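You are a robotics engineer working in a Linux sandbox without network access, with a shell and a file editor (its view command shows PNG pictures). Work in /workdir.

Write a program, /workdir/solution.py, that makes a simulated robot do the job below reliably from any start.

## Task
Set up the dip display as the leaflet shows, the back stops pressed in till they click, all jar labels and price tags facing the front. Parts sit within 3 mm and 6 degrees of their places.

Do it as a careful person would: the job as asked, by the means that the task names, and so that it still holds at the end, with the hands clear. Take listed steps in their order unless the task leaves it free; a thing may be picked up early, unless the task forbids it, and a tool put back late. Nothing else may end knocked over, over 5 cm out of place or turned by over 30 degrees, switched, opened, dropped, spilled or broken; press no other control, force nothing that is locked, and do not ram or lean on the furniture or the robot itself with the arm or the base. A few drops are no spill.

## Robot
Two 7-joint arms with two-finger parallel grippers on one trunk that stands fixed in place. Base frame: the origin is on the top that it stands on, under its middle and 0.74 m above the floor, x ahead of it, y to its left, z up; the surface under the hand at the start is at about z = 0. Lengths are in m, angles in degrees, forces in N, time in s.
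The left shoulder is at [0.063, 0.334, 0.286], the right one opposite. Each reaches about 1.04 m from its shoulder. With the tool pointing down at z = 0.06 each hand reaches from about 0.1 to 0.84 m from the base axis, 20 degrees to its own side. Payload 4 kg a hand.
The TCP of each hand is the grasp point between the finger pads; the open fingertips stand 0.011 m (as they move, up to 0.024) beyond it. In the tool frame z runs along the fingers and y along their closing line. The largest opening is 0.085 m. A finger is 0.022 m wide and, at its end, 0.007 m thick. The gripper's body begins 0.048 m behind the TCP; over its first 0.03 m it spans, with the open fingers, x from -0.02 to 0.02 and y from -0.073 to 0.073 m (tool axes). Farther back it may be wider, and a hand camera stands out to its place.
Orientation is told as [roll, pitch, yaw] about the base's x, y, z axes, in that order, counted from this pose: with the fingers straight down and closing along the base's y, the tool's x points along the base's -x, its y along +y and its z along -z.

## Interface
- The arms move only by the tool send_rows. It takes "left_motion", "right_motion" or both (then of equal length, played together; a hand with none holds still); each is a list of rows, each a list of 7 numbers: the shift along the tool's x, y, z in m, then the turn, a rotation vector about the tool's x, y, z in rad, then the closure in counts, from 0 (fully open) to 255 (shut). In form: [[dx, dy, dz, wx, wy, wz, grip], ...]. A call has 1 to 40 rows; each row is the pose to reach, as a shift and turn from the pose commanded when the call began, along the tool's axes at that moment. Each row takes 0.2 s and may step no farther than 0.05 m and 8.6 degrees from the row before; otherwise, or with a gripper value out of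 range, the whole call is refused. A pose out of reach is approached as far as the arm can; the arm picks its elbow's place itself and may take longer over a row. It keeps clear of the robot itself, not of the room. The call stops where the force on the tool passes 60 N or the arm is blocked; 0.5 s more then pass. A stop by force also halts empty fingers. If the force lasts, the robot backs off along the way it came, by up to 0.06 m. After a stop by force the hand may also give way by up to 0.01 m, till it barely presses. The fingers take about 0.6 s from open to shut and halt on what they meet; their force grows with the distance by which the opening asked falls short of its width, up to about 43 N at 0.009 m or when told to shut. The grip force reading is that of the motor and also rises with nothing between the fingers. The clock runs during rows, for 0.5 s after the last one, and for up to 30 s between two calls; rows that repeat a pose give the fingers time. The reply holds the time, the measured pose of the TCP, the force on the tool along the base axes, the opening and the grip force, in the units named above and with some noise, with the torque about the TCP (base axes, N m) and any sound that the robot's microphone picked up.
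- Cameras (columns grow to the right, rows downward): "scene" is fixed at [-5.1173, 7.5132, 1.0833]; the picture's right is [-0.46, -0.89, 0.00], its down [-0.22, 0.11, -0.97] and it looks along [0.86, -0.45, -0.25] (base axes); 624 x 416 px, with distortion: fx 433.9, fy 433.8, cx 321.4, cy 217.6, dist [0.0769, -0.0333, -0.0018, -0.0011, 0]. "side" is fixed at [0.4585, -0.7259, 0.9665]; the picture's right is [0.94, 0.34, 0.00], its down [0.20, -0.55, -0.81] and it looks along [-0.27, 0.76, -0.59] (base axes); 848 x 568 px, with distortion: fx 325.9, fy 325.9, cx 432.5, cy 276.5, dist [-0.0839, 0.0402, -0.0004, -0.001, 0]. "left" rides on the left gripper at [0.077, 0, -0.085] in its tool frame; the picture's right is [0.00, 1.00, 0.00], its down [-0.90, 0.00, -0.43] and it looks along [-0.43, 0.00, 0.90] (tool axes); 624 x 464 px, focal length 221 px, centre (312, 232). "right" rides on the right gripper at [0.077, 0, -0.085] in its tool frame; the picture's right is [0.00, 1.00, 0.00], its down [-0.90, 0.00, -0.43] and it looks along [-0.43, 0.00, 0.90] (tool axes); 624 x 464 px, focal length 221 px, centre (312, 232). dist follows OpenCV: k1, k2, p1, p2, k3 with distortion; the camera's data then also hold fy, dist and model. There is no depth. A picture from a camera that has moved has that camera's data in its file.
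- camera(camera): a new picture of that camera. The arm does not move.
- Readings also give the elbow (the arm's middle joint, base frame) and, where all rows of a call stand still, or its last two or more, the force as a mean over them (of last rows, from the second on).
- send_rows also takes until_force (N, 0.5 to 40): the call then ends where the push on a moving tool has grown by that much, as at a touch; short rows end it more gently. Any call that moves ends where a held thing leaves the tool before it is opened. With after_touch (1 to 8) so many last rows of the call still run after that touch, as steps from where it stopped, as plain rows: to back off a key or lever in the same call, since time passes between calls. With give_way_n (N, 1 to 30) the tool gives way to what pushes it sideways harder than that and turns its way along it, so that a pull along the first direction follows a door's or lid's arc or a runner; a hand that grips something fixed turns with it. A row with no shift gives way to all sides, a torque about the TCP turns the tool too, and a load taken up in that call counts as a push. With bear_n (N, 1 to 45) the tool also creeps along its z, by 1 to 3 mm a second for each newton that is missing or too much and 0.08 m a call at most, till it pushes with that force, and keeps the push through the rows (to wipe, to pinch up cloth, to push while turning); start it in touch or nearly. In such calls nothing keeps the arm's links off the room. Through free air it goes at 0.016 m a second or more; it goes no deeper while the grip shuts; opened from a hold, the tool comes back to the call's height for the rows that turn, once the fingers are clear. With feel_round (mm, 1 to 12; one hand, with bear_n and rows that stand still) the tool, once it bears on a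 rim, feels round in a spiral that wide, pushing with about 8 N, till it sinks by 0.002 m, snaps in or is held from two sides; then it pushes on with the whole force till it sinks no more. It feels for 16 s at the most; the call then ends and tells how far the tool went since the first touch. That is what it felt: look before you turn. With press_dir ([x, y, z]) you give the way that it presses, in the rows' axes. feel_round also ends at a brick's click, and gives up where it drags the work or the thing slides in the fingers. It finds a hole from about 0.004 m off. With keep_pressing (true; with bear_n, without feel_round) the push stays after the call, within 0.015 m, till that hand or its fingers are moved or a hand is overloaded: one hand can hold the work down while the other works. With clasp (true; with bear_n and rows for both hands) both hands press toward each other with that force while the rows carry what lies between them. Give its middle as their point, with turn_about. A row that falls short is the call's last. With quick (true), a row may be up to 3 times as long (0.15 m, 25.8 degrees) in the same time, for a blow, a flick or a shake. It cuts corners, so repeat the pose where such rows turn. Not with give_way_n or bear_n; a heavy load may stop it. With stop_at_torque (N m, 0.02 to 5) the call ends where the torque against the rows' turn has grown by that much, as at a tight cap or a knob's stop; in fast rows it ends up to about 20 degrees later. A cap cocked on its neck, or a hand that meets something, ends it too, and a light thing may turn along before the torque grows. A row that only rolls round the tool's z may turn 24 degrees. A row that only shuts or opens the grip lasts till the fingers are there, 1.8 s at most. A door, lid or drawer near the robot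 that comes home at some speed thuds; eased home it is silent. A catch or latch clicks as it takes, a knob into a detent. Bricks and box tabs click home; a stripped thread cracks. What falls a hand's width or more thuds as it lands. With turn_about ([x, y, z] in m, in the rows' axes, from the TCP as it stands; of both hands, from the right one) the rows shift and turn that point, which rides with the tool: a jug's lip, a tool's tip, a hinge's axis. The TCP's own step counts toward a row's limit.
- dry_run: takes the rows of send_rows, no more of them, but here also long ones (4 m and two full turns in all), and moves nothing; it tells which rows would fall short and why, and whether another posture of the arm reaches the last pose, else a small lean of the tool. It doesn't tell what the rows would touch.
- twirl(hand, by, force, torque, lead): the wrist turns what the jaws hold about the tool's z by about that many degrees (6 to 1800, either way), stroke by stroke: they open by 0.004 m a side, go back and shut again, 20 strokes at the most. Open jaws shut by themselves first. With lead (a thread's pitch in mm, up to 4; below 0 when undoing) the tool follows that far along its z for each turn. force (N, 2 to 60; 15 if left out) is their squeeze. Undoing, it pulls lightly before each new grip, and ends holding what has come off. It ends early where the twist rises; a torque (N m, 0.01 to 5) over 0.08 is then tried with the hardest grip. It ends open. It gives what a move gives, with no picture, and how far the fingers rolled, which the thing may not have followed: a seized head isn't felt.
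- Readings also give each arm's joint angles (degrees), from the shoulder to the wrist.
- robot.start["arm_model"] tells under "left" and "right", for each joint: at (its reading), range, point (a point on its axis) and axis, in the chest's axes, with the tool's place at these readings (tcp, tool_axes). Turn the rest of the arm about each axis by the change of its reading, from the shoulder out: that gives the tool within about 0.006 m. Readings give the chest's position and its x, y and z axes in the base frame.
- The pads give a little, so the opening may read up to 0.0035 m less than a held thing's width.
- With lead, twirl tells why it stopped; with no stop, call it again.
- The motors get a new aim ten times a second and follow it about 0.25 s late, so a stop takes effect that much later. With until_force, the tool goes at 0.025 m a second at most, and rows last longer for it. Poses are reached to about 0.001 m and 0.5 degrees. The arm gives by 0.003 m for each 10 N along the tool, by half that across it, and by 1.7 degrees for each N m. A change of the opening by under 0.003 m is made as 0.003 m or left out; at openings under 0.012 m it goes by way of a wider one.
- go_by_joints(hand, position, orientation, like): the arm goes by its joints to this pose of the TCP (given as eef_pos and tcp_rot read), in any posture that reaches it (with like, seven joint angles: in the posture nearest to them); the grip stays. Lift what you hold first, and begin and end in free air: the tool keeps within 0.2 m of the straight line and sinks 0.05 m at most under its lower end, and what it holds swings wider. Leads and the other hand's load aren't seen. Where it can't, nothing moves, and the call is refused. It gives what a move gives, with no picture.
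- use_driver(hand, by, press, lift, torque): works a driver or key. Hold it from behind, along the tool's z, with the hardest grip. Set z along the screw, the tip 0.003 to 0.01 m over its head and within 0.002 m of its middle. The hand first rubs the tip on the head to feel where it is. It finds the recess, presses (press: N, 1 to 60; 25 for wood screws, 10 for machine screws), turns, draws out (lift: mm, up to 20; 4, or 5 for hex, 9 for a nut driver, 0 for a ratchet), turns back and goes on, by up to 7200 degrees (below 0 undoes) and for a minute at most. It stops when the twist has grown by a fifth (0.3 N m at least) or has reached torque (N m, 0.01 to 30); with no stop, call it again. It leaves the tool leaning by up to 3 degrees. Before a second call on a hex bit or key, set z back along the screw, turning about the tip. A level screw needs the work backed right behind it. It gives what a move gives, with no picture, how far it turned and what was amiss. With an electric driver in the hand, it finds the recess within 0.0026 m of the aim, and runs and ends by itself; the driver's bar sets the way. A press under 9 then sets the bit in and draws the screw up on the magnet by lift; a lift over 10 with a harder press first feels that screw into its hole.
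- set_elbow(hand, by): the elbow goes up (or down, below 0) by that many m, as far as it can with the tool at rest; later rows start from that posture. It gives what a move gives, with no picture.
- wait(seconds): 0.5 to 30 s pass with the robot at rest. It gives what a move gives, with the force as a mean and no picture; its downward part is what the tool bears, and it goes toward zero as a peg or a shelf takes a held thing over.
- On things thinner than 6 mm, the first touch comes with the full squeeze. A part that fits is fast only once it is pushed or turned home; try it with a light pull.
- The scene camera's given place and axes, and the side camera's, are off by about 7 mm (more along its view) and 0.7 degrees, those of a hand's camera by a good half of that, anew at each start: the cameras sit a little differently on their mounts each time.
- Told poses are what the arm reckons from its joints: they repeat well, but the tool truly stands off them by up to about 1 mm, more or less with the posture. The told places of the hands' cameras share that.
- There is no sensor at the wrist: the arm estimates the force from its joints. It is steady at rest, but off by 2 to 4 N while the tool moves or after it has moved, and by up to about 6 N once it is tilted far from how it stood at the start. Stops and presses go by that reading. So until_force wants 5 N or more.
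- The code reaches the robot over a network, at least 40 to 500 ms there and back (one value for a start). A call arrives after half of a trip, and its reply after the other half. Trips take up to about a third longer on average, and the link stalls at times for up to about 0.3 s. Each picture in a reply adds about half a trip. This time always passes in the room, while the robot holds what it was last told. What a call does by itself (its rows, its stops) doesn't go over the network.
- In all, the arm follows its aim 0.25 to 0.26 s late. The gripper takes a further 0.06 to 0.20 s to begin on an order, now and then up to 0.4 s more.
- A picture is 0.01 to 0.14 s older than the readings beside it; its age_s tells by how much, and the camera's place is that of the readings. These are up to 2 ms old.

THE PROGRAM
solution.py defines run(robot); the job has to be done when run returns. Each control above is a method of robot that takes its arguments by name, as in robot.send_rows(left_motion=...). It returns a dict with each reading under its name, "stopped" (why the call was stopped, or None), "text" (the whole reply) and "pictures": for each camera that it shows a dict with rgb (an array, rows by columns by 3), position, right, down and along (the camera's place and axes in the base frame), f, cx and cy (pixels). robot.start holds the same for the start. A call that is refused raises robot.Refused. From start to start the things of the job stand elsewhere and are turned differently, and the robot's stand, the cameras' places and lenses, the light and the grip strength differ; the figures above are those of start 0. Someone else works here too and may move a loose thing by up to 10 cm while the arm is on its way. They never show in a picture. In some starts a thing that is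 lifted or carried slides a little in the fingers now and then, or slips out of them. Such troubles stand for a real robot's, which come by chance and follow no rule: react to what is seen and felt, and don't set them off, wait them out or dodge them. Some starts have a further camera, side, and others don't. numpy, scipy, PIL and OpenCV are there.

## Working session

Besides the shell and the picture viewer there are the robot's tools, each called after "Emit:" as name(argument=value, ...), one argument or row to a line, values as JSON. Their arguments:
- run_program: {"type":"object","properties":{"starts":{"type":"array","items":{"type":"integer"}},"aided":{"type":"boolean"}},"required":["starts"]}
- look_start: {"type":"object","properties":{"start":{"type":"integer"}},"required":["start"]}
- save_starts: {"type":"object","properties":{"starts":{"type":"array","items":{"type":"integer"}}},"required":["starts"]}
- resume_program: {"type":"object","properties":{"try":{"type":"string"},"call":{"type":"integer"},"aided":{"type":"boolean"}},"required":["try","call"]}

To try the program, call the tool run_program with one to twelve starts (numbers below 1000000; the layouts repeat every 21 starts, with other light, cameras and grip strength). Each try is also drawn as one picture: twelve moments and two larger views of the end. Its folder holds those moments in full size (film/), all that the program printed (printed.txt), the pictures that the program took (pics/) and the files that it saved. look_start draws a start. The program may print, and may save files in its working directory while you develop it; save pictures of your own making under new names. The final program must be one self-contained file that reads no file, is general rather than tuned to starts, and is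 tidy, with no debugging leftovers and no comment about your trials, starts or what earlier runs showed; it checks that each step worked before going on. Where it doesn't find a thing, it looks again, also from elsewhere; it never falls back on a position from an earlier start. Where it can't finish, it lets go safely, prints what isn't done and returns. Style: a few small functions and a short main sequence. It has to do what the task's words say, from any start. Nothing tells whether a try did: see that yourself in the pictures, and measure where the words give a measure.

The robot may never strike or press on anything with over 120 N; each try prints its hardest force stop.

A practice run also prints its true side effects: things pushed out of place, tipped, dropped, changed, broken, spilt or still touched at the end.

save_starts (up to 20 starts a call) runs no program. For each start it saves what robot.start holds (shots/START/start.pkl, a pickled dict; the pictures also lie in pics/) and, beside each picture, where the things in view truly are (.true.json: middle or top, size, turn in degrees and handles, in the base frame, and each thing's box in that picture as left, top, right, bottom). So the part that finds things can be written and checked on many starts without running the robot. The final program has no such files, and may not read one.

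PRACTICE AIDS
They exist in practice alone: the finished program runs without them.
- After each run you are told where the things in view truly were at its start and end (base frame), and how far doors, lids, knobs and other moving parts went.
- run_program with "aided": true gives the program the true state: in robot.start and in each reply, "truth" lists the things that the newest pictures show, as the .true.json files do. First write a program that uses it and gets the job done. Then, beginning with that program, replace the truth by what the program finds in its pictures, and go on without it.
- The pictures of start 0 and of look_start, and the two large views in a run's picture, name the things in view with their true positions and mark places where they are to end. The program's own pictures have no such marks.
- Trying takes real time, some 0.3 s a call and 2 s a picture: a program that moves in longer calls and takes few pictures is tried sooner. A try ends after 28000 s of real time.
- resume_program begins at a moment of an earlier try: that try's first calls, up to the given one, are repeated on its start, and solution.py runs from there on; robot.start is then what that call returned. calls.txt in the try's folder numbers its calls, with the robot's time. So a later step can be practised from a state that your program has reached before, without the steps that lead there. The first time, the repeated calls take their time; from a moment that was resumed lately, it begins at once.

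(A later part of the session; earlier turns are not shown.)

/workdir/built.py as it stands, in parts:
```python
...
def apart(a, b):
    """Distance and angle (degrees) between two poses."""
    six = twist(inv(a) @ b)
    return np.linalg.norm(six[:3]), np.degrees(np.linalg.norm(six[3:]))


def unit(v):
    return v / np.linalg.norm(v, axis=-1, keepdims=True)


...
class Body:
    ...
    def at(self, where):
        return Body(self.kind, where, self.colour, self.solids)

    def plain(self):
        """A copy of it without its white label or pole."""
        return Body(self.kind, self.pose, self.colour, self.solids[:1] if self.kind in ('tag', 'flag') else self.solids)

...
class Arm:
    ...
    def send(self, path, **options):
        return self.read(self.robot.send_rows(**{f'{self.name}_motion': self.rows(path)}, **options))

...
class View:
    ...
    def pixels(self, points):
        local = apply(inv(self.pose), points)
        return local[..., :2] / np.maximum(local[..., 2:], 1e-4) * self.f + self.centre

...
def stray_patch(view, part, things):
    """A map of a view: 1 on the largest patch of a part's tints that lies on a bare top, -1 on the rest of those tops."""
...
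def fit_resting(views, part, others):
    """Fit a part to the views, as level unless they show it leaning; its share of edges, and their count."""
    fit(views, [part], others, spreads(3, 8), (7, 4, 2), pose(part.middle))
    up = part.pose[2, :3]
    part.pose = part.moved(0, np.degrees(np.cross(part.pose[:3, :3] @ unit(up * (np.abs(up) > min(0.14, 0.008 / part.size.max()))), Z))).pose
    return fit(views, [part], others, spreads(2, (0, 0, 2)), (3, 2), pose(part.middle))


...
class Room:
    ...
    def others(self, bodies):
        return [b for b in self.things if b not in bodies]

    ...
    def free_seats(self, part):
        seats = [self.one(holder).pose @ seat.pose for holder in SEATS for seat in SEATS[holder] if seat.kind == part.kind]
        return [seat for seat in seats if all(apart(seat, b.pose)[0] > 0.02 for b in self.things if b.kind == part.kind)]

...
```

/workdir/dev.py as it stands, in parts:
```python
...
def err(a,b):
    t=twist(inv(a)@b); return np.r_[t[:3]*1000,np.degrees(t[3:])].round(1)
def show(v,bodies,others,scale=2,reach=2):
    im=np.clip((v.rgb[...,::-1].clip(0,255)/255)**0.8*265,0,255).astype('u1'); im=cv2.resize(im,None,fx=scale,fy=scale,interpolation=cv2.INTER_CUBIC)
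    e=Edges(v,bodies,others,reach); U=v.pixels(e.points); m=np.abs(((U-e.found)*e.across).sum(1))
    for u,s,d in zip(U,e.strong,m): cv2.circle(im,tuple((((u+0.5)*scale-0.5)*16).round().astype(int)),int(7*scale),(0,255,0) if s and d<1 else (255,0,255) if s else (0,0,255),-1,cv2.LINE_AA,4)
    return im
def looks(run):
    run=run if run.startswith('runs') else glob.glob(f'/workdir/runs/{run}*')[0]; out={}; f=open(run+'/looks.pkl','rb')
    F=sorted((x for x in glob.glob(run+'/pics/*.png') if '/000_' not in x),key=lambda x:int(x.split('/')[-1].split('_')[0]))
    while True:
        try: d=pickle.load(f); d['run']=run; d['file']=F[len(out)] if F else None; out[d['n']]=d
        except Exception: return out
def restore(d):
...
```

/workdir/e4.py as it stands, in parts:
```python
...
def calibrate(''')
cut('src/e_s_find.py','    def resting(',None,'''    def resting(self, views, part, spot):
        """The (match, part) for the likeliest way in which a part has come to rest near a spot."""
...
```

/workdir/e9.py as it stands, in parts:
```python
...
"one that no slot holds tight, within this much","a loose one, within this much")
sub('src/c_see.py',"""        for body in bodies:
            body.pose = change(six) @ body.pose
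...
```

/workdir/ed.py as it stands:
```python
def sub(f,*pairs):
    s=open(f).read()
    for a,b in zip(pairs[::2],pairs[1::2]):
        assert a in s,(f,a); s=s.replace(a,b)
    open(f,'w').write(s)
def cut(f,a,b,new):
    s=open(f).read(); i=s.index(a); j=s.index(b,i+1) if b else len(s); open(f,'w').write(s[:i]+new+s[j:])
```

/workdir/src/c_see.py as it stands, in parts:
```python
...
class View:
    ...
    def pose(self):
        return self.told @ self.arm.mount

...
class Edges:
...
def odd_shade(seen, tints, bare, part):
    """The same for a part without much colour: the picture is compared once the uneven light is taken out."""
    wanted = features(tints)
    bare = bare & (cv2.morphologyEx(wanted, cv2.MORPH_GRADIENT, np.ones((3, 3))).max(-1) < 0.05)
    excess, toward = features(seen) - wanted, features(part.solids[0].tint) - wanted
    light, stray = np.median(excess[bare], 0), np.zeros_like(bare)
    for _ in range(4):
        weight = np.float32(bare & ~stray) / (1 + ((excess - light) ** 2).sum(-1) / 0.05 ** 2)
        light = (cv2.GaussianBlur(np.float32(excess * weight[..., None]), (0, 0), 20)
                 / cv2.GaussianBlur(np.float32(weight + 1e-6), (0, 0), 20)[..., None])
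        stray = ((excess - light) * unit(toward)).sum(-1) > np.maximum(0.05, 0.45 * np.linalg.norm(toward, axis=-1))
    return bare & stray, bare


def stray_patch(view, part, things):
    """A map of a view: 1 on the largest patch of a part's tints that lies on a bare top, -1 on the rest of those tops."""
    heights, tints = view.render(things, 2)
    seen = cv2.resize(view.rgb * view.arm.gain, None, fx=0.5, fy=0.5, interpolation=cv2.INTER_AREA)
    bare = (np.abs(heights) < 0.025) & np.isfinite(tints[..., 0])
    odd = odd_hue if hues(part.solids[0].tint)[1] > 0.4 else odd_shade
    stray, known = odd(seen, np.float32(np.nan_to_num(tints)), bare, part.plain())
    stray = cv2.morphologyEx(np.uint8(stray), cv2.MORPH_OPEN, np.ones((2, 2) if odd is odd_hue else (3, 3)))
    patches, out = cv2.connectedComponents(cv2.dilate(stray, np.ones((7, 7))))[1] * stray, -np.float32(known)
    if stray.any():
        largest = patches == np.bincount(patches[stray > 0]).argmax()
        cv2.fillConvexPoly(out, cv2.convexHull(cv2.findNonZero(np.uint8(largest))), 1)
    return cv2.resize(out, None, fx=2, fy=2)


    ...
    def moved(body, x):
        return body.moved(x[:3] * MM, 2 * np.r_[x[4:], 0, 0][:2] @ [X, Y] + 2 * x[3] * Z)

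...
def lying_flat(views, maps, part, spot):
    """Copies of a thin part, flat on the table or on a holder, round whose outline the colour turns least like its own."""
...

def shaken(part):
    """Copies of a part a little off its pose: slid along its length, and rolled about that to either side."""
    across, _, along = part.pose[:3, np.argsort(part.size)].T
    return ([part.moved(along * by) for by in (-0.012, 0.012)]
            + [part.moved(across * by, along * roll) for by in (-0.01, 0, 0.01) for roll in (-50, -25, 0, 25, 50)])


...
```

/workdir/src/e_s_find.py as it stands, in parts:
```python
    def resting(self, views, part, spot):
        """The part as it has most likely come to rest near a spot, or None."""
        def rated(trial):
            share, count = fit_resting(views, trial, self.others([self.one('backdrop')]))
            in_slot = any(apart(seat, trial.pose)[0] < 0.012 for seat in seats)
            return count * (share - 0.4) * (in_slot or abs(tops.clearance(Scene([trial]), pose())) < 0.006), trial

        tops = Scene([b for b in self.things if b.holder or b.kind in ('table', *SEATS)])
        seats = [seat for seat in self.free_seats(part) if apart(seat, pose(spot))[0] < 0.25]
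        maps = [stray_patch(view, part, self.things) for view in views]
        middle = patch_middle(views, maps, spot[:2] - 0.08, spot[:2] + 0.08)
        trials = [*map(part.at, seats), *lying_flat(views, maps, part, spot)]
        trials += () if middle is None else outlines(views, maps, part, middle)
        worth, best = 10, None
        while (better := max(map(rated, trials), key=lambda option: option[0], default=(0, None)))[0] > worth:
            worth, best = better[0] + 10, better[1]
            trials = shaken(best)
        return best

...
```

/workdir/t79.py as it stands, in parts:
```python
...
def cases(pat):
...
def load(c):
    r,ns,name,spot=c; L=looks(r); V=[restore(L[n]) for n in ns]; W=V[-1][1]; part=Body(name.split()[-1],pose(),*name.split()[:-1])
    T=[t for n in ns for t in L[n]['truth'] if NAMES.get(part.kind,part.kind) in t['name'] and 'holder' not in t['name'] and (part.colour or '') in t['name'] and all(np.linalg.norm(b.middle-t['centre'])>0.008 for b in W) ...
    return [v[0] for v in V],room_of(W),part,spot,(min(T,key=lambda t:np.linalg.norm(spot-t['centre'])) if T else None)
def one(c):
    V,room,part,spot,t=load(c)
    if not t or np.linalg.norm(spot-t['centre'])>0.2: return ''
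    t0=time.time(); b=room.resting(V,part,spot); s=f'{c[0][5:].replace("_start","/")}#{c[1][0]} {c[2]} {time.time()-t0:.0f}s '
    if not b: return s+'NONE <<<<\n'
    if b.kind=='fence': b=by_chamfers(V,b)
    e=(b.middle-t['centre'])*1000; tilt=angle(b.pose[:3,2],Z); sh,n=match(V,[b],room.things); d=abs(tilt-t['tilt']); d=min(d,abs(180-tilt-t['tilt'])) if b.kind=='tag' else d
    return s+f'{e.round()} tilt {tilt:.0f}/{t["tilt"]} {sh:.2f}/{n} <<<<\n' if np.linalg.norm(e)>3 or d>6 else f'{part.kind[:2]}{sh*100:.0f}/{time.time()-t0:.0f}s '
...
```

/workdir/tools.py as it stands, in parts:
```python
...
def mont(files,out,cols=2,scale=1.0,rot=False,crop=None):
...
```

```bash
cd /workdir && sed -n '60,120p' dev.py; cat > sh1.py <<'E'
# sh1.py run n1,n2,.. [scale] : pictures with the believed model overlaid
from dev import *
L=looks(sys.argv[1]); ns=[int(n) for n in sys.argv[2].split(',')]; ims=[]
for n in ns:
    n=min(L,key=lambda k:abs(k-n)); v,W=restore(L[n]); im=np.clip((v.rgb[...,::-1].clip(0,255)/255)**0.7*265,0,255).astype('u1').copy()
    cv2.putText(im,str(n),(5,20),0,0.7,(0,0,255),2); ims.append(im)
mont(ims,'m1.png',min(3,len(ims)) if len(ims)!=4 else 2,float(sys.argv[3]) if len(sys.argv)>3 else 1)
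E
OMP_NUM_THREADS=1 python sh1.py 038_start238 127,136,141,433,571,823
```

```text
        s.homes={'stop':[b.pose for b in s.things if b.kind=='stop']}; s.G=[(b.kind,b.colour,g) for b,g in goals(s.things)]
    def goals(s): return s.G
    def scene(s,part=None): return Scene([b for b in s.things+s.frame if b is not part])
def rack_parts(): return [Body('rack',pose())]+[Body('divider',pose([0,y*MM,0.008])) for y in (-72,-36,0,36)]+[Body('fence',pose([0,0.072,0.006],Z*90))]
def board_parts(): return [Body('board',pose())]+[Body('stop',pose([0.03,y*MM,0.006])) for y in (85,10,-65)]+[Body('tag',pose([-0.035,y*MM,0.005]),c) for y,c in zip((85,10,-65),('red','yellow','green'))]+[Body('flag',pose([0.03,-0.115,0.005],Z*90))]
def load_survey(f):
    k,V=ld(f); arms=arms_of(k); A={a.name:a for a in arms}; fr=[Body('trunk',pose())]+[Body('column',pose(a.shoulder)) for a in arms]; out=[]
    for d in V:
        v=View(d['pic'],A[d['arm']],fr+[Body('hand',d['pose'],solids=gripper(round(d['gap']/MM)))]); v.tag=d['tag']; out.append(v)
    return k,arms,out
def err(a,b):
    t=twist(inv(a)@b); return np.r_[t[:3]*1000,np.degrees(t[3:])].round(1)
def show(v,bodies,others,scale=2,reach=2):
    im=np.clip((v.rgb[...,::-1].clip(0,255)/255)**0.8*265,0,255).astype('u1'); im=cv2.resize(im,None,fx=scale,fy=scale,interpolation=cv2.INTER_CUBIC)
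    e=Edges(v,bodies,others,reach); U=v.pixels(e.points); m=np.abs(((U-e.found)*e.across).sum(1))
    for u,s,d in zip(U,e.strong,m): cv2.circle(im,tuple((((u+0.5)*scale-0.5)*16).round().astype(int)),int(7*scale),(0,255,0) if s and d<1 else (255,0,255) if s else (0,0,255),-1,cv2.LINE_AA,4)
    return im
def looks(run):
    run=run if run.startswith('runs') else glob.glob(f'/workdir/runs/{run}*')[0]; out={}; f=open(run+'/looks.pkl','rb')
    F=sorted((x for x in glob.glob(run+'/pics/*.png') if '/000_' not in x),key=lambda x:int(x.split('/')[-1].split('_')[0]))
    while True:
        try: d=pickle.load(f); d['run']=run; d['file']=F[len(out)] if F else None; out[d['n']]=d
        except Exception: return out
def restore(d):
    "-> view, things, held"
    rgb=(cv2.imread(d['file']) if d['file'] else cv2.imdecode(d['jpg'],1))[...,::-1]; T=d['told']
    pic=dict(rgb=rgb,position=T[:3,3],right=T[:3,0],down=T[:3,1],along=T[:3,2],f=d['f'],cx=d['centre'][0]+.5,cy=d['centre'][1]+.5)
    gaps=iter((d['gap'],d['other_gap']))
    B=[Body(k,p,solids=gripper(round(next(gaps)/MM)) if k=='hand' else None) for k,p in d['blockers']]
    v=View(pic,types.SimpleNamespace(mount=d['mount'],gain=d['gain'],pose=d['pose'],name=d['arm']),B)
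    W=[Body(k,p,c) for k,c,p,_,_ in d['things']]; W[0].pose=W[1].pose
    for b,(_,_,_,h,s) in zip(W,d['things']): b.holder=None if h is None else W[h]; b.seat=None if s is None or isinstance(s,bool) else SEATS['base'][s]
    return v,W,(None if d['held'] is None else W[d['held']])
def wire(v,bodies,W,scale=3,gamma=0.55,box=None):
    sc=Scene(W+v.blockers); im=np.clip((v.rgb[...,::-1].clip(0,255)/255)**gamma*270,0,255).astype('u1'); im=cv2.resize(im,None,fx=scale,fy=scale,interpolation=cv2.INTER_CUBIC)
    eye=v.pose[:3,3]
    for i,(s,b) in enumerate(zip(sc.solids,sc.owners)):
        if b not in bodies: continue
        P=apply(b.pose,s.points); front=(sc.planes[i][:,:3]@eye+sc.planes[i][:,3]>0)[s.faces]
        n=sc.planes[i][:,:3][s.faces]; sharp=(n[:,0]*n[:,1]).sum(1)<0.9
        P=P[front.any(1)&(sharp|~front.all(1))]
        if not len(P): continue
        d,_,_=sc.cast(eye,unit(P-eye),np.full(len(P),i)); P=P[d>np.linalg.norm(P-eye,axis=1)-0.001]
        for u in v.pixels(P):
            if v.inside(u,0): cv2.circle(im,tuple((((u+0.5)*scale-0.5)*16).round().astype(int)),18,(255,0,255),-1,cv2.LINE_AA,4)
    return im if box is None else im[box[1]*scale:box[3]*scale,box[0]*scale:box[2]*scale]
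def survey_views(run):
    "views of the survey with freshly calibrated mounts, the world after the survey, true jars"
    L=looks(run); ns=list(L)
    sv=[n for n in ns if L[n]['who'] in ('sweep','peek') and any(k=='unknown' for k,*_ in L[n]['things'])]
    after=[n for n in ns if n>sv[-1]]; _,W,_=restore(L[after[0]]); V=[]
    A={a:types.SimpleNamespace(mount=np.eye(4),gain=[L[n]['gain'] for n in ns if L[n]['arm']==a][-1],name=a) for a in ('left','right')}
    for n in sv:
        v,w,_=restore(L[n]); v.arm=A[L[n]['arm']]; v.n=n; v.who=L[n]['who']; V.append(v)
        if v.who=='peek' and not hasattr(A['left'],'base'): A['left'].base=[b for b in w if b.kind=='base'][0]
    base=A['left'].base
    m=calibrate(list(A.values()),V[:16],base,[Body('table',base.pose),Body('trunk',pose())]); print(np.round(m,2),*[err(np.eye(4),A[a].mount) for a in A],err(np.eye(4),base.pose))
    T={tuple(t['centre']):t for n in sv for t in L[n]['truth']}
    return V,W,list(T.values())Traceback (most recent call last):
  File "/workdir/sh1.py", line 5, in <module>
    n=min(L,key=lambda k:abs(k-n)); v,W=restore(L[n]); im=np.clip((v.rgb[...,::-1].clip(0,255)/255)**0.7*265,0,255).astype('u1').copy()
                                    ^^^
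ValueError: too many values to unpack (expected 2)
```

View /workdir/m1.png

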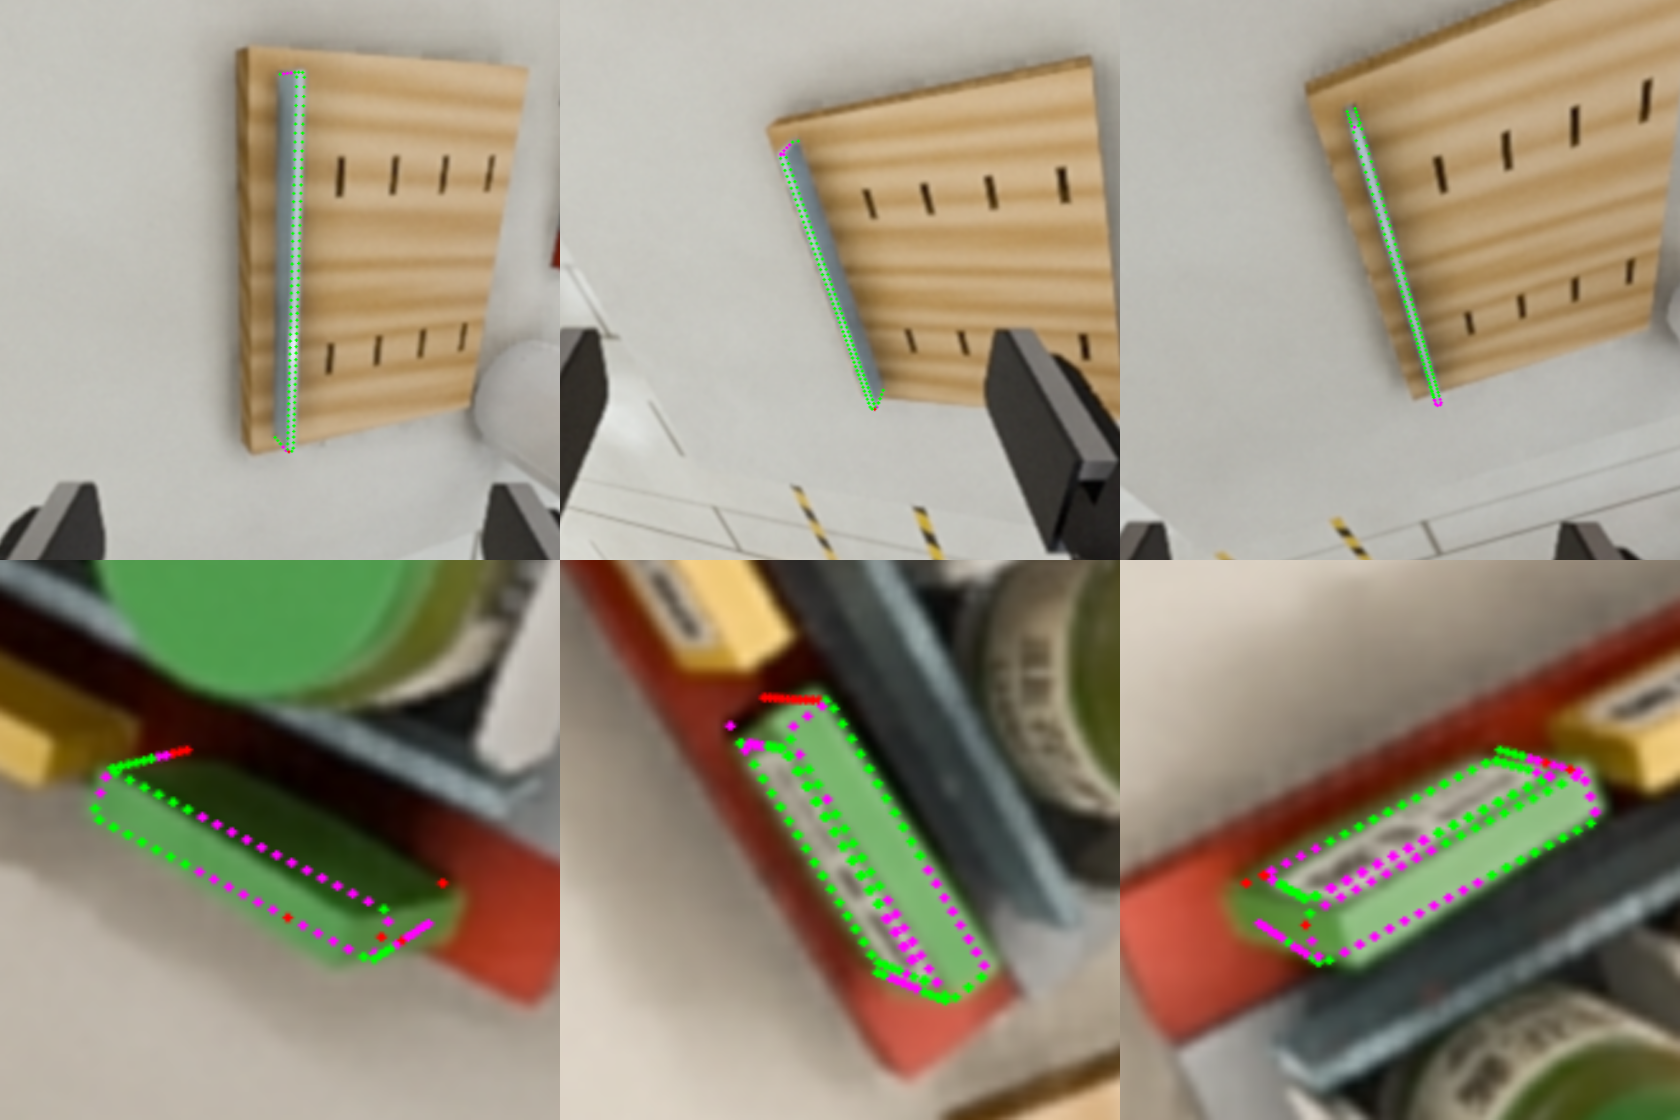

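```bash
cd /workdir && sed -i 's/v,W=restore/v,W,_=restore/' sh1.py && OMP_NUM_THREADS=1 python sh1.py 038_start238 127,136,141,433,571,823 0.9; sed -n '27,50p' runs/038_start238/log.txt | grep -v "^ *= align\|set_elbow" | sed 's/  */ /g; s/send_rows //' | cut -c1-160 | tail -12
```

```text
 = measure divider@[187.1 85.6 8.5]/-0 -> divider@[188.3 85.4 10.1]/-0 (0.1s)
 #75 t=166 left 10 [189.2 85.5 54.9] F [0.8, -2.4, -1.3] gap 0.0155 
 > put #80 t=172 left [ 290.9 -202.5 8. ]/0.0
 #84 t=180 left 12 [ 295.1 -202.6 103.5] F [1.2, -2.1, -1.3] gap 0.0041 
 look #85 left (put) divider* true-est [-1.6 -0.4 -0.8] yaw -0.4 tilt 0
 #90 t=187 left 12 [ 293.6 -202. 54. ] F [0.6, -1.0, -0.2] gap 0.0041 stopped in row 13 (left hand): touch 
 = insert left [ 293.2 -201.8 54.1]/-0.0 2.78e-17 -> None (0.0s)
 > press #92 t=190 divider@[ 290.8 -201.9 8.4]/-0
 #97 t=194 left 12 [ 290.3 -201.9 114.6] F [1.0, -1.5, -0.2] gap 0.0 
 look #98 left (press) divider true-est [-0.7 -0.1 -0.4] yaw 0.0 tilt 0
 #102 t=200 left 10 [ 290.3 -202.9 84. ] F [-0.2, -1.7, 0.5] gap 0.0 stopped in row 6 (left hand): touch 
> fill #104 t=202 divider@[ 0. -34. 8.]/0
```

View /workdir/m1.png

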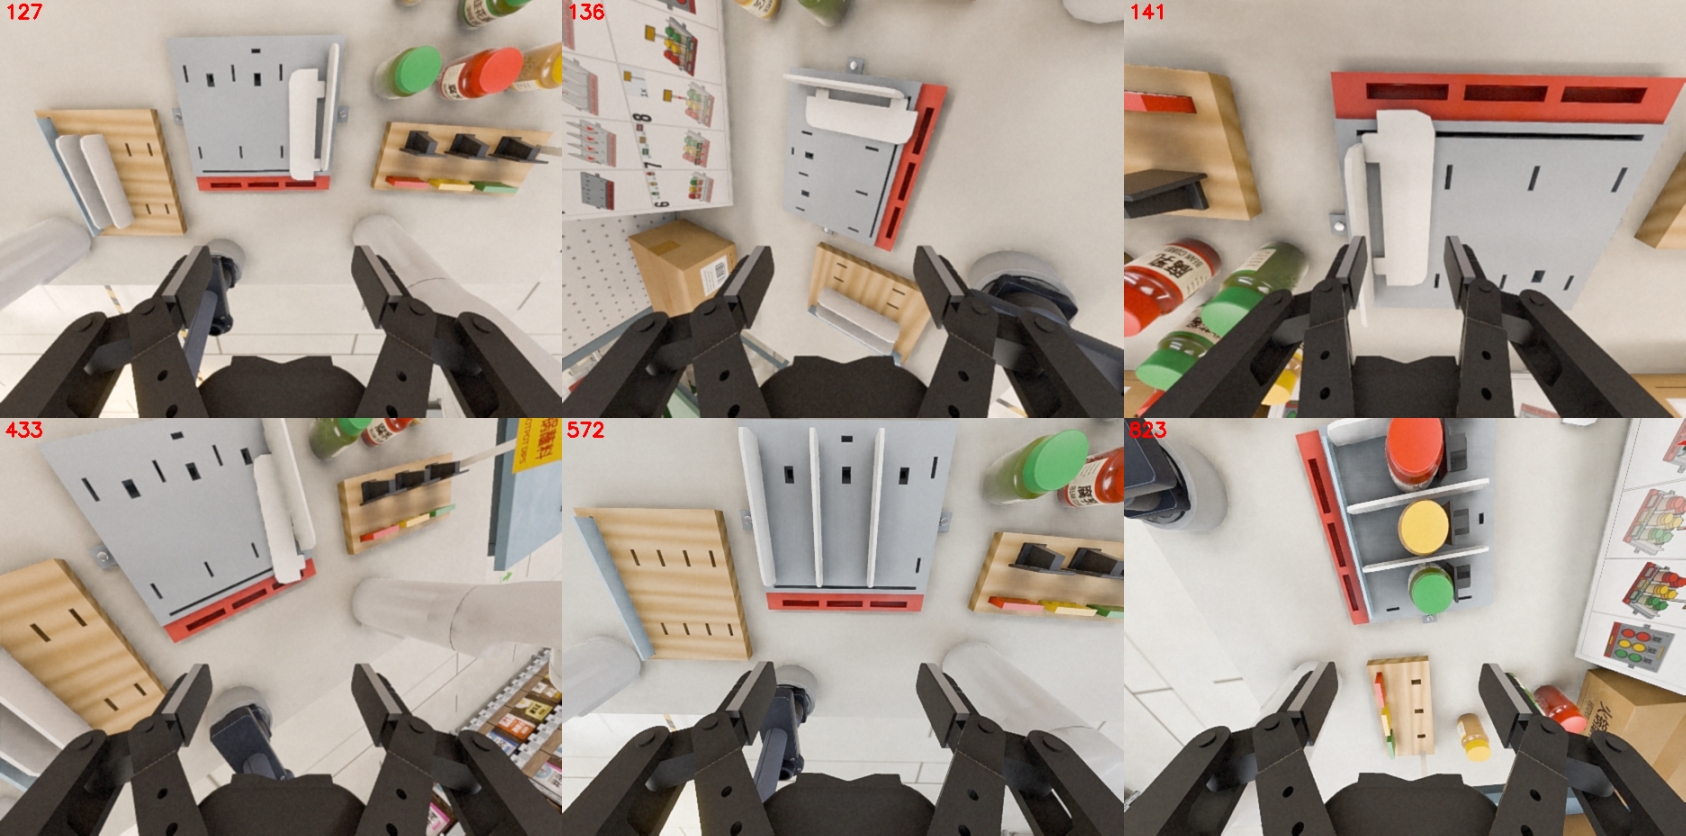

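```bash
cd /workdir && g(){ grep -n "Mishap\|= resting\|> find\|> put.*ZZZ" runs/$1/log.txt | sed 's/  */ /g' | cut -c1-${2:-170} | head -${3:-30}; }; g 038_start249 170 6; echo; g 038_start237; echo; g 038_start246 150 40; OMP_NUM_THREADS=1 timeout 550 python t79.py 038_start237,038_start246 stop
```

```text
85:Mishap: the divider has slipped out of the fingers
86:> find #151 t=234 divider@[ 239.4 -216.2 133. ]/-0
91: = resting [] divider@[ 239.4 -216.2 133. ]/-0 [ 243. -248.6 32.4] -> divider@[ 237.1 -222.9 22.6]/-2 up[-0. 1. 0.] (16.4s)
118:Mishap: no hand can bring the divider to its place
119:> find #211 t=348 divider@[ 237.1 -222.9 22.6]/-2 up[-0. 1. 0.]
124: = resting [] divider@[ 237.1 -222.9 22.6]/-2 up[-0. 1. 0.] [ 244.9 -253.6 32.4] -> divider@[ 237.3 -223.5 22.4]/-2 up[0. 1. 0.] (18.1s)

175:Mishap: the stop has slipped out of the fingers
176:> find #307 t=503 stop@[ 190.2 -149.1 131.6]/-19
181: = resting [] stop@[ 190.2 -149.1 131.6]/-19 [ 390.1 -191.1 65. ] -> None (9.0s)
192: = resting [] stop@[ 190.2 -149.1 131.6]/-19 [513.2 563.7 31.4] -> None (9.0s)
202: = resting [] stop@[ 190.2 -149.1 131.6]/-19 [ 524. -230. 33.9] -> None (8.7s)
213: = resting [] stop@[ 190.2 -149.1 131.6]/-19 [513.2 549.6 30.7] -> None (9.4s)
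215:Mishap: cannot find the stop
216:> find #427 t=731 stop@[ 190.2 -149.1 131.6]/-19
222: = resting [] stop@[ 190.2 -149.1 131.6]/-19 [ 177.5 -167.8 32.5] -> stop@[ 208.5 -171.6 35. ]/-92 up[-0.24 0.97 0. ] (16.1s)
417:Mishap: the green jar has slipped out of the fingers
418:> find #767 t=1347 green jar@[507.6 -76.6 23. ]/-24
423: = resting [] green jar@[507.6 -76.6 23. ]/-24 [505.8 -84.3 32.2] -> green jar@[508.6 -82.8 -0.2]/12 (8.1s)
543:Mishap: the flag is not where it should be
544:> find #955 t=1672 flag@[ 174.1 -196.1 5.3]/72
549: = resting [] flag@[ 174.1 -196.1 5.3]/72 [ 165.1 -211.4 32.5] -> flag@[173.8 -49. 0.6]/90 up[-1. -0. -0.] (15.2s)
554:Mishap: no hand can bring the flag to its place
555:> find #971 t=1693 flag@[173.8 -49. 0.6]/90 up[-1. -0. -0.]
561: = resting [] flag@[173.8 -49. 0.6]/90 up[-1. -0. -0.] [ 180.4 -240.2 32.6] -> None (11.0s)
571: = resting [] flag@[173.8 -49. 0.6]/90 up[-1. -0. -0.] [ 146.2 -303. 45.1] -> flag@[ 172.3 -203.4 3.2]/72 (21.1s)

195:Mishap: the stop does not go home
196:> find #353 t=601 stop@[ 337.1 -132.8 8.1]/-0
201: = resting [] stop@[ 337.1 -132.8 8.1]/-0 [ 320.6 -164.9 32.6] -> None (10.9s)
212: = resting [] stop@[ 337.1 -132.8 8.1]/-0 [ 318.5 -139. 32.9] -> None (11.1s)
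223: = resting [] stop@[ 337.1 -132.8 8.1]/-0 [ 317.9 -143.7 36.5] -> None (10.1s)
234: = resting [] stop@[ 337.1 -132.8 8.1]/-0 [ 322.3 -136.1 33.8] -> None (8.7s)
236:Mishap: cannot find the stop
237:> find #486 t=890 stop@[ 337.1 -132.8 8.1]/-0
242: = resting [] stop@[ 337.1 -132.8 8.1]/-0 [ 319.7 -170.4 32.6] -> None (9.9s)
252: = resting [] stop@[ 337.1 -132.8 8.1]/-0 [ 318. -139.1 32.9] -> None (8.6s)
269: = resting [] stop@[ 337.1 -132.8 8.1]/-0 [526.2 302.1 23.6] -> None (8.7s)
280: = resting [] stop@[ 337.1 -132.8 8.1]/-0 [ 322.3 -135.3 34.9] -> None (10.5s)
282:Mishap: cannot find the stop
283:> find #623 t=1189 stop@[ 337.1 -132.8 8.1]/-0
288: = resting [] stop@[ 337.1 -132.8 8.1]/-0 [ 318.3 -152.2 32.5] -> stop@[ 337.2 -141.8 16.3]/7 up[-0. -0.16 0.99] (16.1s)
299:Mishap: the fingers missed the stop
300:> find #643 t=1245 stop@[ 336.2 -140.3 16.1]/2 up[-0. -0.16 0.99]
305: = resting [] stop@[ 336.2 -140.3 16.1]/2 up[-0. -0.16 0.99] [ 319.2 -165.6 32.9] -> None (10.9s)
315: = resting [] stop@[ 336.2 -140.3 16.1]/2 up[-0. -0.16 0.99] [ 317.6 -140.1 32. ] -> None (10.2s)
328: = resting [] stop@[ 336.2 -140.3 16.1]/2 up[-0. -0.16 0.99] [518.8 275.7 29.3] -> None (7.3s)
338: = resting [] stop@[ 336.2 -140.3 16.1]/2 up[-0. -0.16 0.99] [ 317.4 -137.3 33.4] -> None (10.3s)
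340:Mishap: cannot find the stop
341:> find #772 t=1526 stop@[ 336.2 -140.3 16.1]/2 up[-0. -0.16 0.99]
346: = resting [] stop@[ 336.2 -140.3 16.1]/2 up[-0. -0.16 0.99] [ 317.9 -169.5 32.6] -> None (9.4s)
357: = resting [] stop@[ 336.2 -140.3 16.1]/2 up[-0. -0.16 0.99] [ 316.1 -139.3 32.5] -> None (11.1s)
380: = resting [] stop@[ 336.2 -140.3 16.1]/2 up[-0. -0.16 0.99] [523.7 290.5 25.7] -> None (7.3s)
391: = resting [] stop@[ 336.2 -140.3 16.1]/2 up[-0. -0.16 0.99] [ 319.8 -137.5 33.1] -> None (10.1s)
393:Mishap: cannot find the stop
394:> find #910 t=1828 stop@[ 336.2 -140.3 16.1]/2 up[-0. -0.16 0.99]
400: = resting [] stop@[ 336.2 -140.3 16.1]/2 up[-0. -0.16 0.99] [ 317.2 -170.7 32.6] -> stop@[ 338.5 -146.5 21.8]/11 up[-0. -0.55 0.84] (24.3s)
463:Mishap: the yellow jar has been moved
464:> find #1016 t=2029 yellow jar@[ 423. -384.4 -0. ]/0
472: = resting [] yellow jar@[ 423. -384.4 -0. ]/0 [ 463.3 -421. 32.5] -> yellow jar@[ 462. -417.9 -0.6]/20 (8.9s)
485:Mishap: the green jar has slipped out of the fingers
486:> find #1047 t=2084 green jar@[ 335.5 -408.1 103.7]/58
502: = resting [] green jar@[ 335.5 -408.1 103.7]/58 [ 311.9 -425.4 32.6] -> green jar@[ 312.9 -421.8 -0.5]/14 (9.2s)
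626:Mishap: the red jar has slipped out of the fingers
627:> find #1271 t=2460 red jar@[ 503.3 -509.5 24.6]/81
632: = resting [] red jar@[ 503.3 -509.5 24.6]/81 [ 503.5 -503.7 32.9] -> red jar@[ 505.5 -502.2 0.1]/-38 (8.1s)
646:> find #1315 t=2546 red jar@[400. -0. 0.]/0
038/246#492 stop 11s NONE <<<<
038/246#629 stop 18s [ 0. -8. -1.] tilt 9/32 0.44/311 <<<<
038/246#651 stop 14s NONE <<<<
038/246#778 stop 12s NONE <<<<
st73/27s 
```

```bash
cd /workdir && cat > f.sh <<'E'
#!/bin/bash
sed -n "$2" runs/$1*/log.txt | grep -v "^ *= align\|set_elbow" | sed 's/  */ /g; s/send_rows //; s/stopped in row [0-9]* ([a-z]* hand): //' | cut -c1-${3:-200}
E
chmod +x f.sh; ./f.sh 038_start246 '165,195p' 210; sed -n '197,200p;209,211p' runs/038_start246/log.txt | cut -c1-40 | tr '\n' ' '; OMP_NUM_THREADS=1 python sh1.py 038_start246 $(sed -n '198,200p;209,211p' runs/038_start246/log.txt | grep -o '#[0-9]*' | tr -d '#' | paste -sd,) 0.9
```

```text
 #302 t=514 right [ 338.9 -201.5 87.9] F [-3.4, -3.5, 21.6] gap 0.0 ['heard: snap']
> fill #305 t=518 stop@[47. 68. 8.]/0
 = next_move stop@[ 229. -592.9 5.9]/12 [ 337.1 -132.8 8.4]/0.0 -> 5.66 stop@[ 229. -592.9 5.9]/12 right grasp(w3 [-14. 19. 76.] lean10) [ 337.1 -132.8 8.4]/0.0 None (0.8s)
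 > pick #305 t=518 right stop@[ 229. -592.9 5.9]/12 grasp(w3 [-14. 19. 76.] lean10)
 look #309 right (pick) stop true-est [108.2 392.9 2.1] yaw -11.5 tilt 0
 = measure stop@[ 228.5 -592.8 5.9]/12 -> stop@[ 228.5 -592.8 5.9]/12 (0.0s)
 #311 t=528 right 10 [ 210.4 -577.4 81.7] F [-2.3, -0.6, 1.0] gap 0.0149 
 > put #316 t=534 right [ 337.1 -132.8 8.4]/0.0
 #320 t=544 right 12 [ 322.8 -116.9 133.3] F [-2.8, -1.2, -1.3] gap 0.0041 
 look #321 right (put) stop* true-est [ -0.3 -64.9 -48.5] yaw -0.2 tilt 0
 #326 t=552 right 12 [ 321.6 -114.8 96.2] F [-2.1, -0.8, -0.8] gap 0.0041 touch 
 #327 t=569 right feel [ 323.4 -108.3 87.8] F [-1.3, -2.9, 2.2] gap 0.0041 
 #332 t=574 right 12 [ 322.8 -113.8 88.1] F [-2.5, 1.1, 6.6] gap 0.0041 
 = insert right [ 322.2 -114.1 84.9]/-90.0 0 -> None (0.0s)
 > press #335 t=578 stop@[ 336.9 -132.5 8.1]/-0
 look #339 right (press) stop true-est [ 0.5 -67.5 -0.1] yaw 0.0 tilt 0
 #343 t=590 right 10 [ 338.1 -132.2 90.5] F [-2.6, -2.1, -0.7] gap 0.0 touch 
 #344 t=591 right [ 339. -131.6 90.7] F [-2.1, -3.8, 10.9] gap 0.0 
 #345 t=592 right [ 339.1 -131.5 90.6] F [-3.2, -4.3, 23.3] gap 0.0 
 #346 t=593 right [ 339.3 -131.4 90.6] F [-3.2, -6.4, 35.9] gap 0.0 
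 #347 t=594 right [ 339.4 -131.4 90.5] F [-3.0, -6.1, 40.9] gap 0.0 
 #348 t=595 right [ 339.4 -131.5 90.5] F [-3.4, -3.2, 45.1] gap 0.0 
 #349 t=596 right [ 339.3 -131.6 90.4] F [-2.8, -5.1, 50.1] gap 0.0 
 #350 t=597 right [ 339.2 -131.6 90.3] F [-3.8, -3.4, 52.4] gap 0.0 
 #351 t=599 right [ 339.3 -132.2 91.7] F [-1.7, -1.4, 3.5] gap 0.0101 the force on the tool passed its limit at 61 N (the readings are from after the stop) 
 !! press: Lost the stop does not go home
!! fill: Lost the stop does not go home
Mishap: the stop does not go home
 look #358 right (peek)   look #361 right (peek)   look #364 right (peek)   look #367 right (peek)   look #402 right (peek)        #403 t=697 set_elbow right 0.02772  look #406 right (peek)  
```

View /workdir/m1.png

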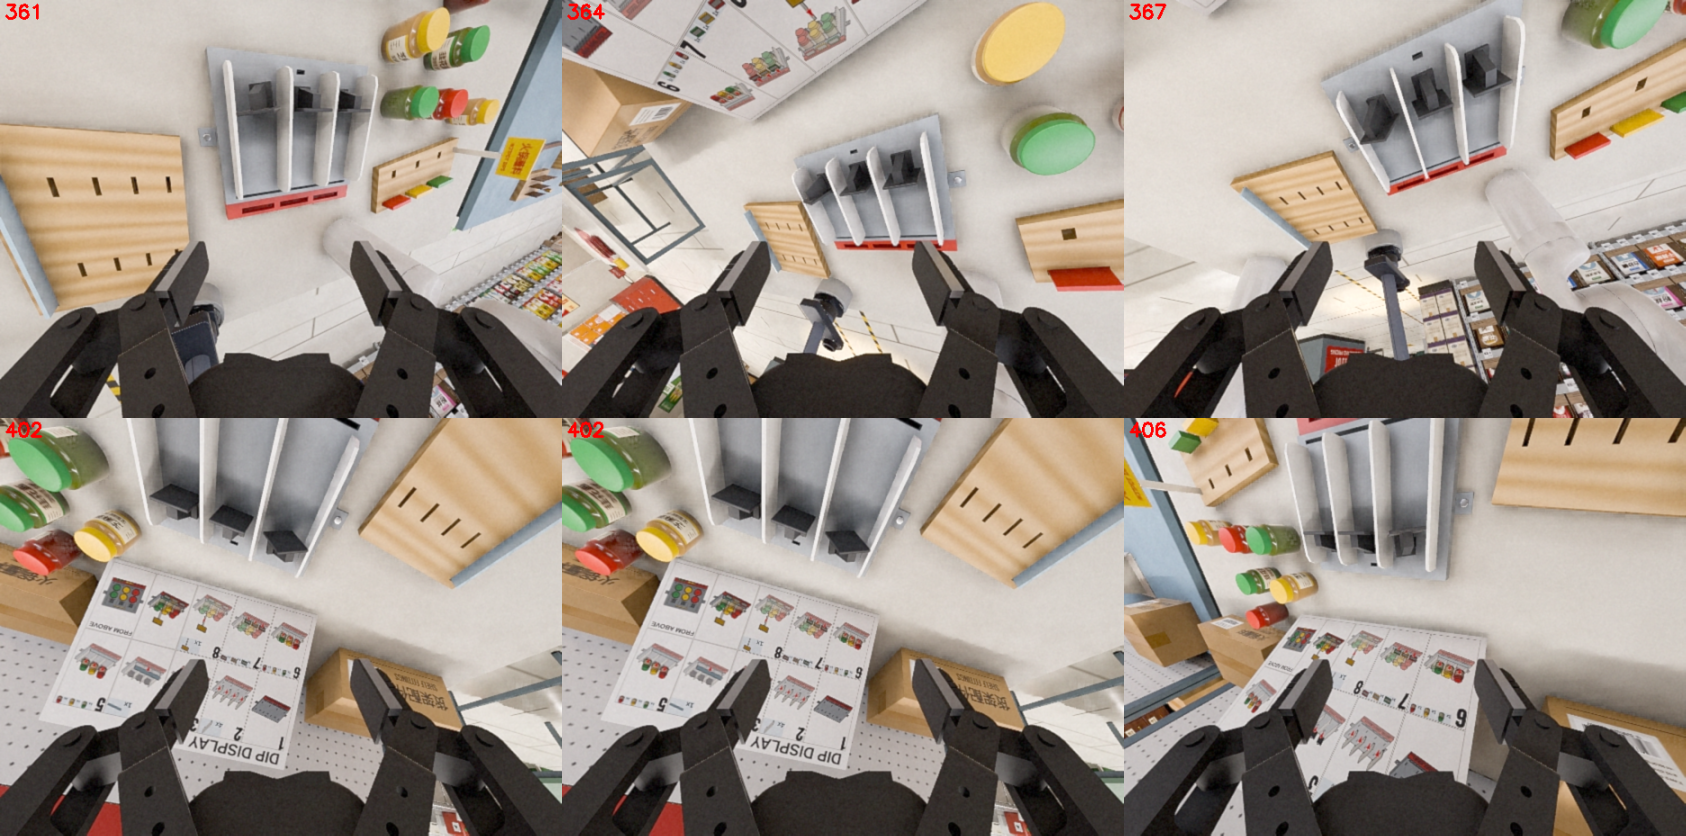

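```bash
cd /workdir && cat > t85.py <<'E'
from dev import *
from t79 import load,cases
ims=[]
C=[c for c in cases(sys.argv[1])]
for k in map(int,sys.argv[2].split(',')):
    c=C[k]; V,room,part,spot,t=load(c); print(c,t and (t['centre'],t['tilt']))
    for v in V:
        m=stray_patch(v,part,room.things); im=np.clip((v.rgb[...,::-1].clip(0,255)/255)**0.7*265,0,255).astype('u1')
        im=np.where(m[...,None]>0,im*0.5+np.array([0,0,127]),np.where(m[...,None]==0,im*0.7+np.array([76,0,0]),im)).astype('u1'); ims.append(im)
mont(ims,'m1.png',3,0.9)
E
OMP_NUM_THREADS=1 python t85.py 038_start246,038_start237 0,5
```

```text
('runs/038_start237', [314, 318, 321], 'stop', array([ 0.3901, -0.1911,  0.065 ])) None
('runs/038_start237', [1008, 1014, 1021], 'flag', array([ 0.1462, -0.303 ,  0.0451])) ([0.172, -0.203, 0.083], 3)
```

View /workdir/m1.png

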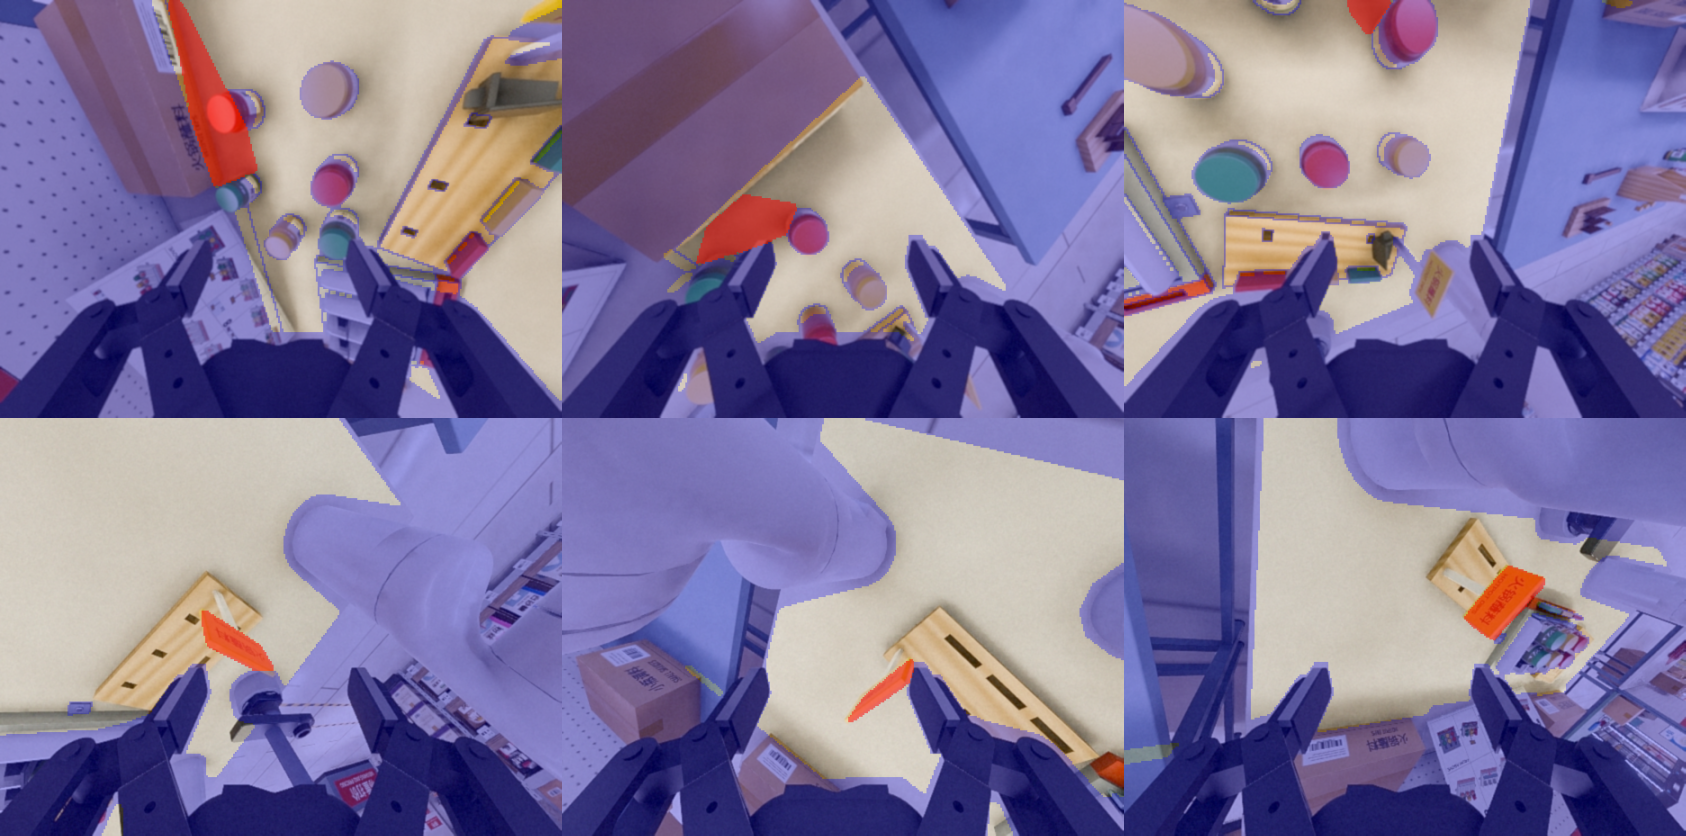

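```bash
cd /workdir && python - <<'E'
from ed import *
sub('src/c_see.py',
'''    """The same for a part without much colour: the picture is compared once the uneven light is taken out."""''',
'''    """The same, by degrees, for a part without much colour: the picture is compared once the uneven light is taken out."""''',
"""        stray = ((excess - light) * unit(toward)).sum(-1) > np.maximum(0.05, 0.45 * np.linalg.norm(toward, axis=-1))
    return bare & stray, bare
""","""        likeness = ((excess - light) * unit(toward)).sum(-1) / np.maximum(0.05, 0.45 * np.linalg.norm(toward, axis=-1))
        stray = likeness > 1
    return bare * (likeness - 1).clip(0, 1), bare
""",
"""1 on the largest patch of""","""1 on the strongest patch of""",
"""    stray, known = odd(seen, np.float32(np.nan_to_num(tints)), bare, part.plain())
    stray = cv2.morphologyEx(np.uint8(stray), cv2""","""    likeness, known = odd(seen, np.float32(np.nan_to_num(tints)), bare, part.plain())
    stray = cv2.morphologyEx(np.uint8(likeness > 0), cv2""",
"""        largest = patches == np.bincount(patches[stray > 0]).argmax()
        cv2.fillConvexPoly(out, cv2.convexHull(cv2.findNonZero(np.uint8(largest))), 1)""",
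"""        strongest = patches == np.bincount(patches[stray > 0], likeness[stray > 0] ** 2).argmax()
        cv2.fillConvexPoly(out, cv2.convexHull(cv2.findNonZero(np.uint8(strongest))), 1)""",
'''def shaken(part):''','''def askew(part):
    """Copies of a seated part that lean in the slot or are caught on its rim."""
    return ([part.at(part.pose @ pose(turn=Y * lean)) for lean in (-4, 4)]
            + [part.moved(Z * 0.007, axis * lean) for axis in part.pose[:3, :2].T for lean in (-28, -12, 12, 28)])


def shaken(part):''')
sub('src/e_s_find.py',
"""        seats = [seat for seat in self.free_seats(part) if apart(seat, pose(spot))[0] < 0.25]
""","""        seats = sorted(self.free_seats(part), key=lambda seat: apart(seat, part.pose)[0])
""",
"""        trials = [*map(part.at, seats), *lying_flat(views, maps, part, spot)]
""","""        trials = [*map(part.at, seats), *askew(part.at(seats[0])), *lying_flat(views, maps, part, spot)]
""")
E
ls runs | cut -c1-3 | sort -u | tr '\n' ' '; for r in runs/*; do [ -f $r/looks.pkl ] && grep -c "= resting" $r/log.txt; done | paste -sd+ | bc; export OMP_NUM_THREADS=1; timeout 570 python t79.py 038_start246,038_start237
```

```text
002 003 004 005 006 007 008 009 010 011 012 013 014 015 016 017 018 019 020 021 022 023 024 025 026 027 028 029 030 031 032 033 034 035 036 037 038 ja90/11s 038/237#963 flag 21s [-23.  80. -82.] tilt 90/3 0.93/60 <<<<
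038/237#978 flag 35s [1. 1. 8.] tilt 0/3 0.50/360 <<<<
fl71/31s st62/25s st65/21s st70/24s st73/25s st73/26s ja98/13s ja94/14s ja95/11s ja96/17s ta97/19s bash: bc: command not found
```

```bash
cd /workdir && cat > t86.py <<'E'
from dev import *
from t79 import load,cases
ims=[]
for c in [c for c in cases('038_start237') if c[2]=='flag'][:2]:
    V,room,part,spot,t=load(c); print(c,t['centre'],t['yaw'])
    O=room.others([room.one('backdrop')]); seat=min(room.free_seats(part),key=lambda s:apart(s,pose(spot))[0]); best=None
    for b in [part.at(seat)]+askew(part.at(seat))[:2]:
        r=fit_resting(V,b,O); print(r,err(seat,b.pose),(b.middle-t['centre'])*1000); best=max(best or (r,b),(r,b),key=lambda x:x[0])
    b=best[1]
    for v in V:
        im=show(v,[b],O,3,3); u=(v.pixels(b.middle).clip(0,v.size)*3).astype(int); h=400; im=np.pad(im,((h,h),(h,h),(0,0))); ims.append(cv2.resize(im[u[1]:u[1]+2*h,u[0]:u[0]+2*h],(500,500)))
mont(ims,'m1.png',3,1)
E
OMP_NUM_THREADS=1 python t86.py
```

```text
('runs/038_start237', [963, 966, 971], 'flag', array([ 0.1651, -0.2114,  0.0325])) [0.172, -0.203, 0.083] -18.0
(np.float64(0.35194174757281554), np.int64(412)) [-4.8 -0.7  2.5 -0.  -0.   1.3] [1.1647 2.0844 2.3491]
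(np.float64(0.46265060240963857), np.int64(415)) [-8.3  0.2  2.5 -0.  -0.1  0.4] [-0.7119 -0.9224  2.37  ]
(np.float64(0.24338624338624337), np.int64(378)) [-8.7 -2.2 -1.8  0.1  6.9 -1. ] [ 4.5217  6.8706 -2.4942]
('runs/038_start237', [978, 981, 984], 'flag', array([ 0.1804, -0.2402,  0.0326])) [0.172, -0.203, 0.083] -18.0
(np.float64(0.37362637362637363), np.int64(364)) [-5.6  0.1 -2.8 -0.  -0.1 -4.5] [ 0.2014  1.6401 -2.938 ]
(np.float64(0.41388888888888886), np.int64(360)) [-7.2  0.7  2.7 -0.  -0.1 -1.8] [-0.8738  0.2593  2.5571]
(np.float64(0.21779141104294478), np.int64(326)) [-7.7  2.   4.4  0.1  6.3 -1.9] [0.6689 8.2576 3.7343]
```

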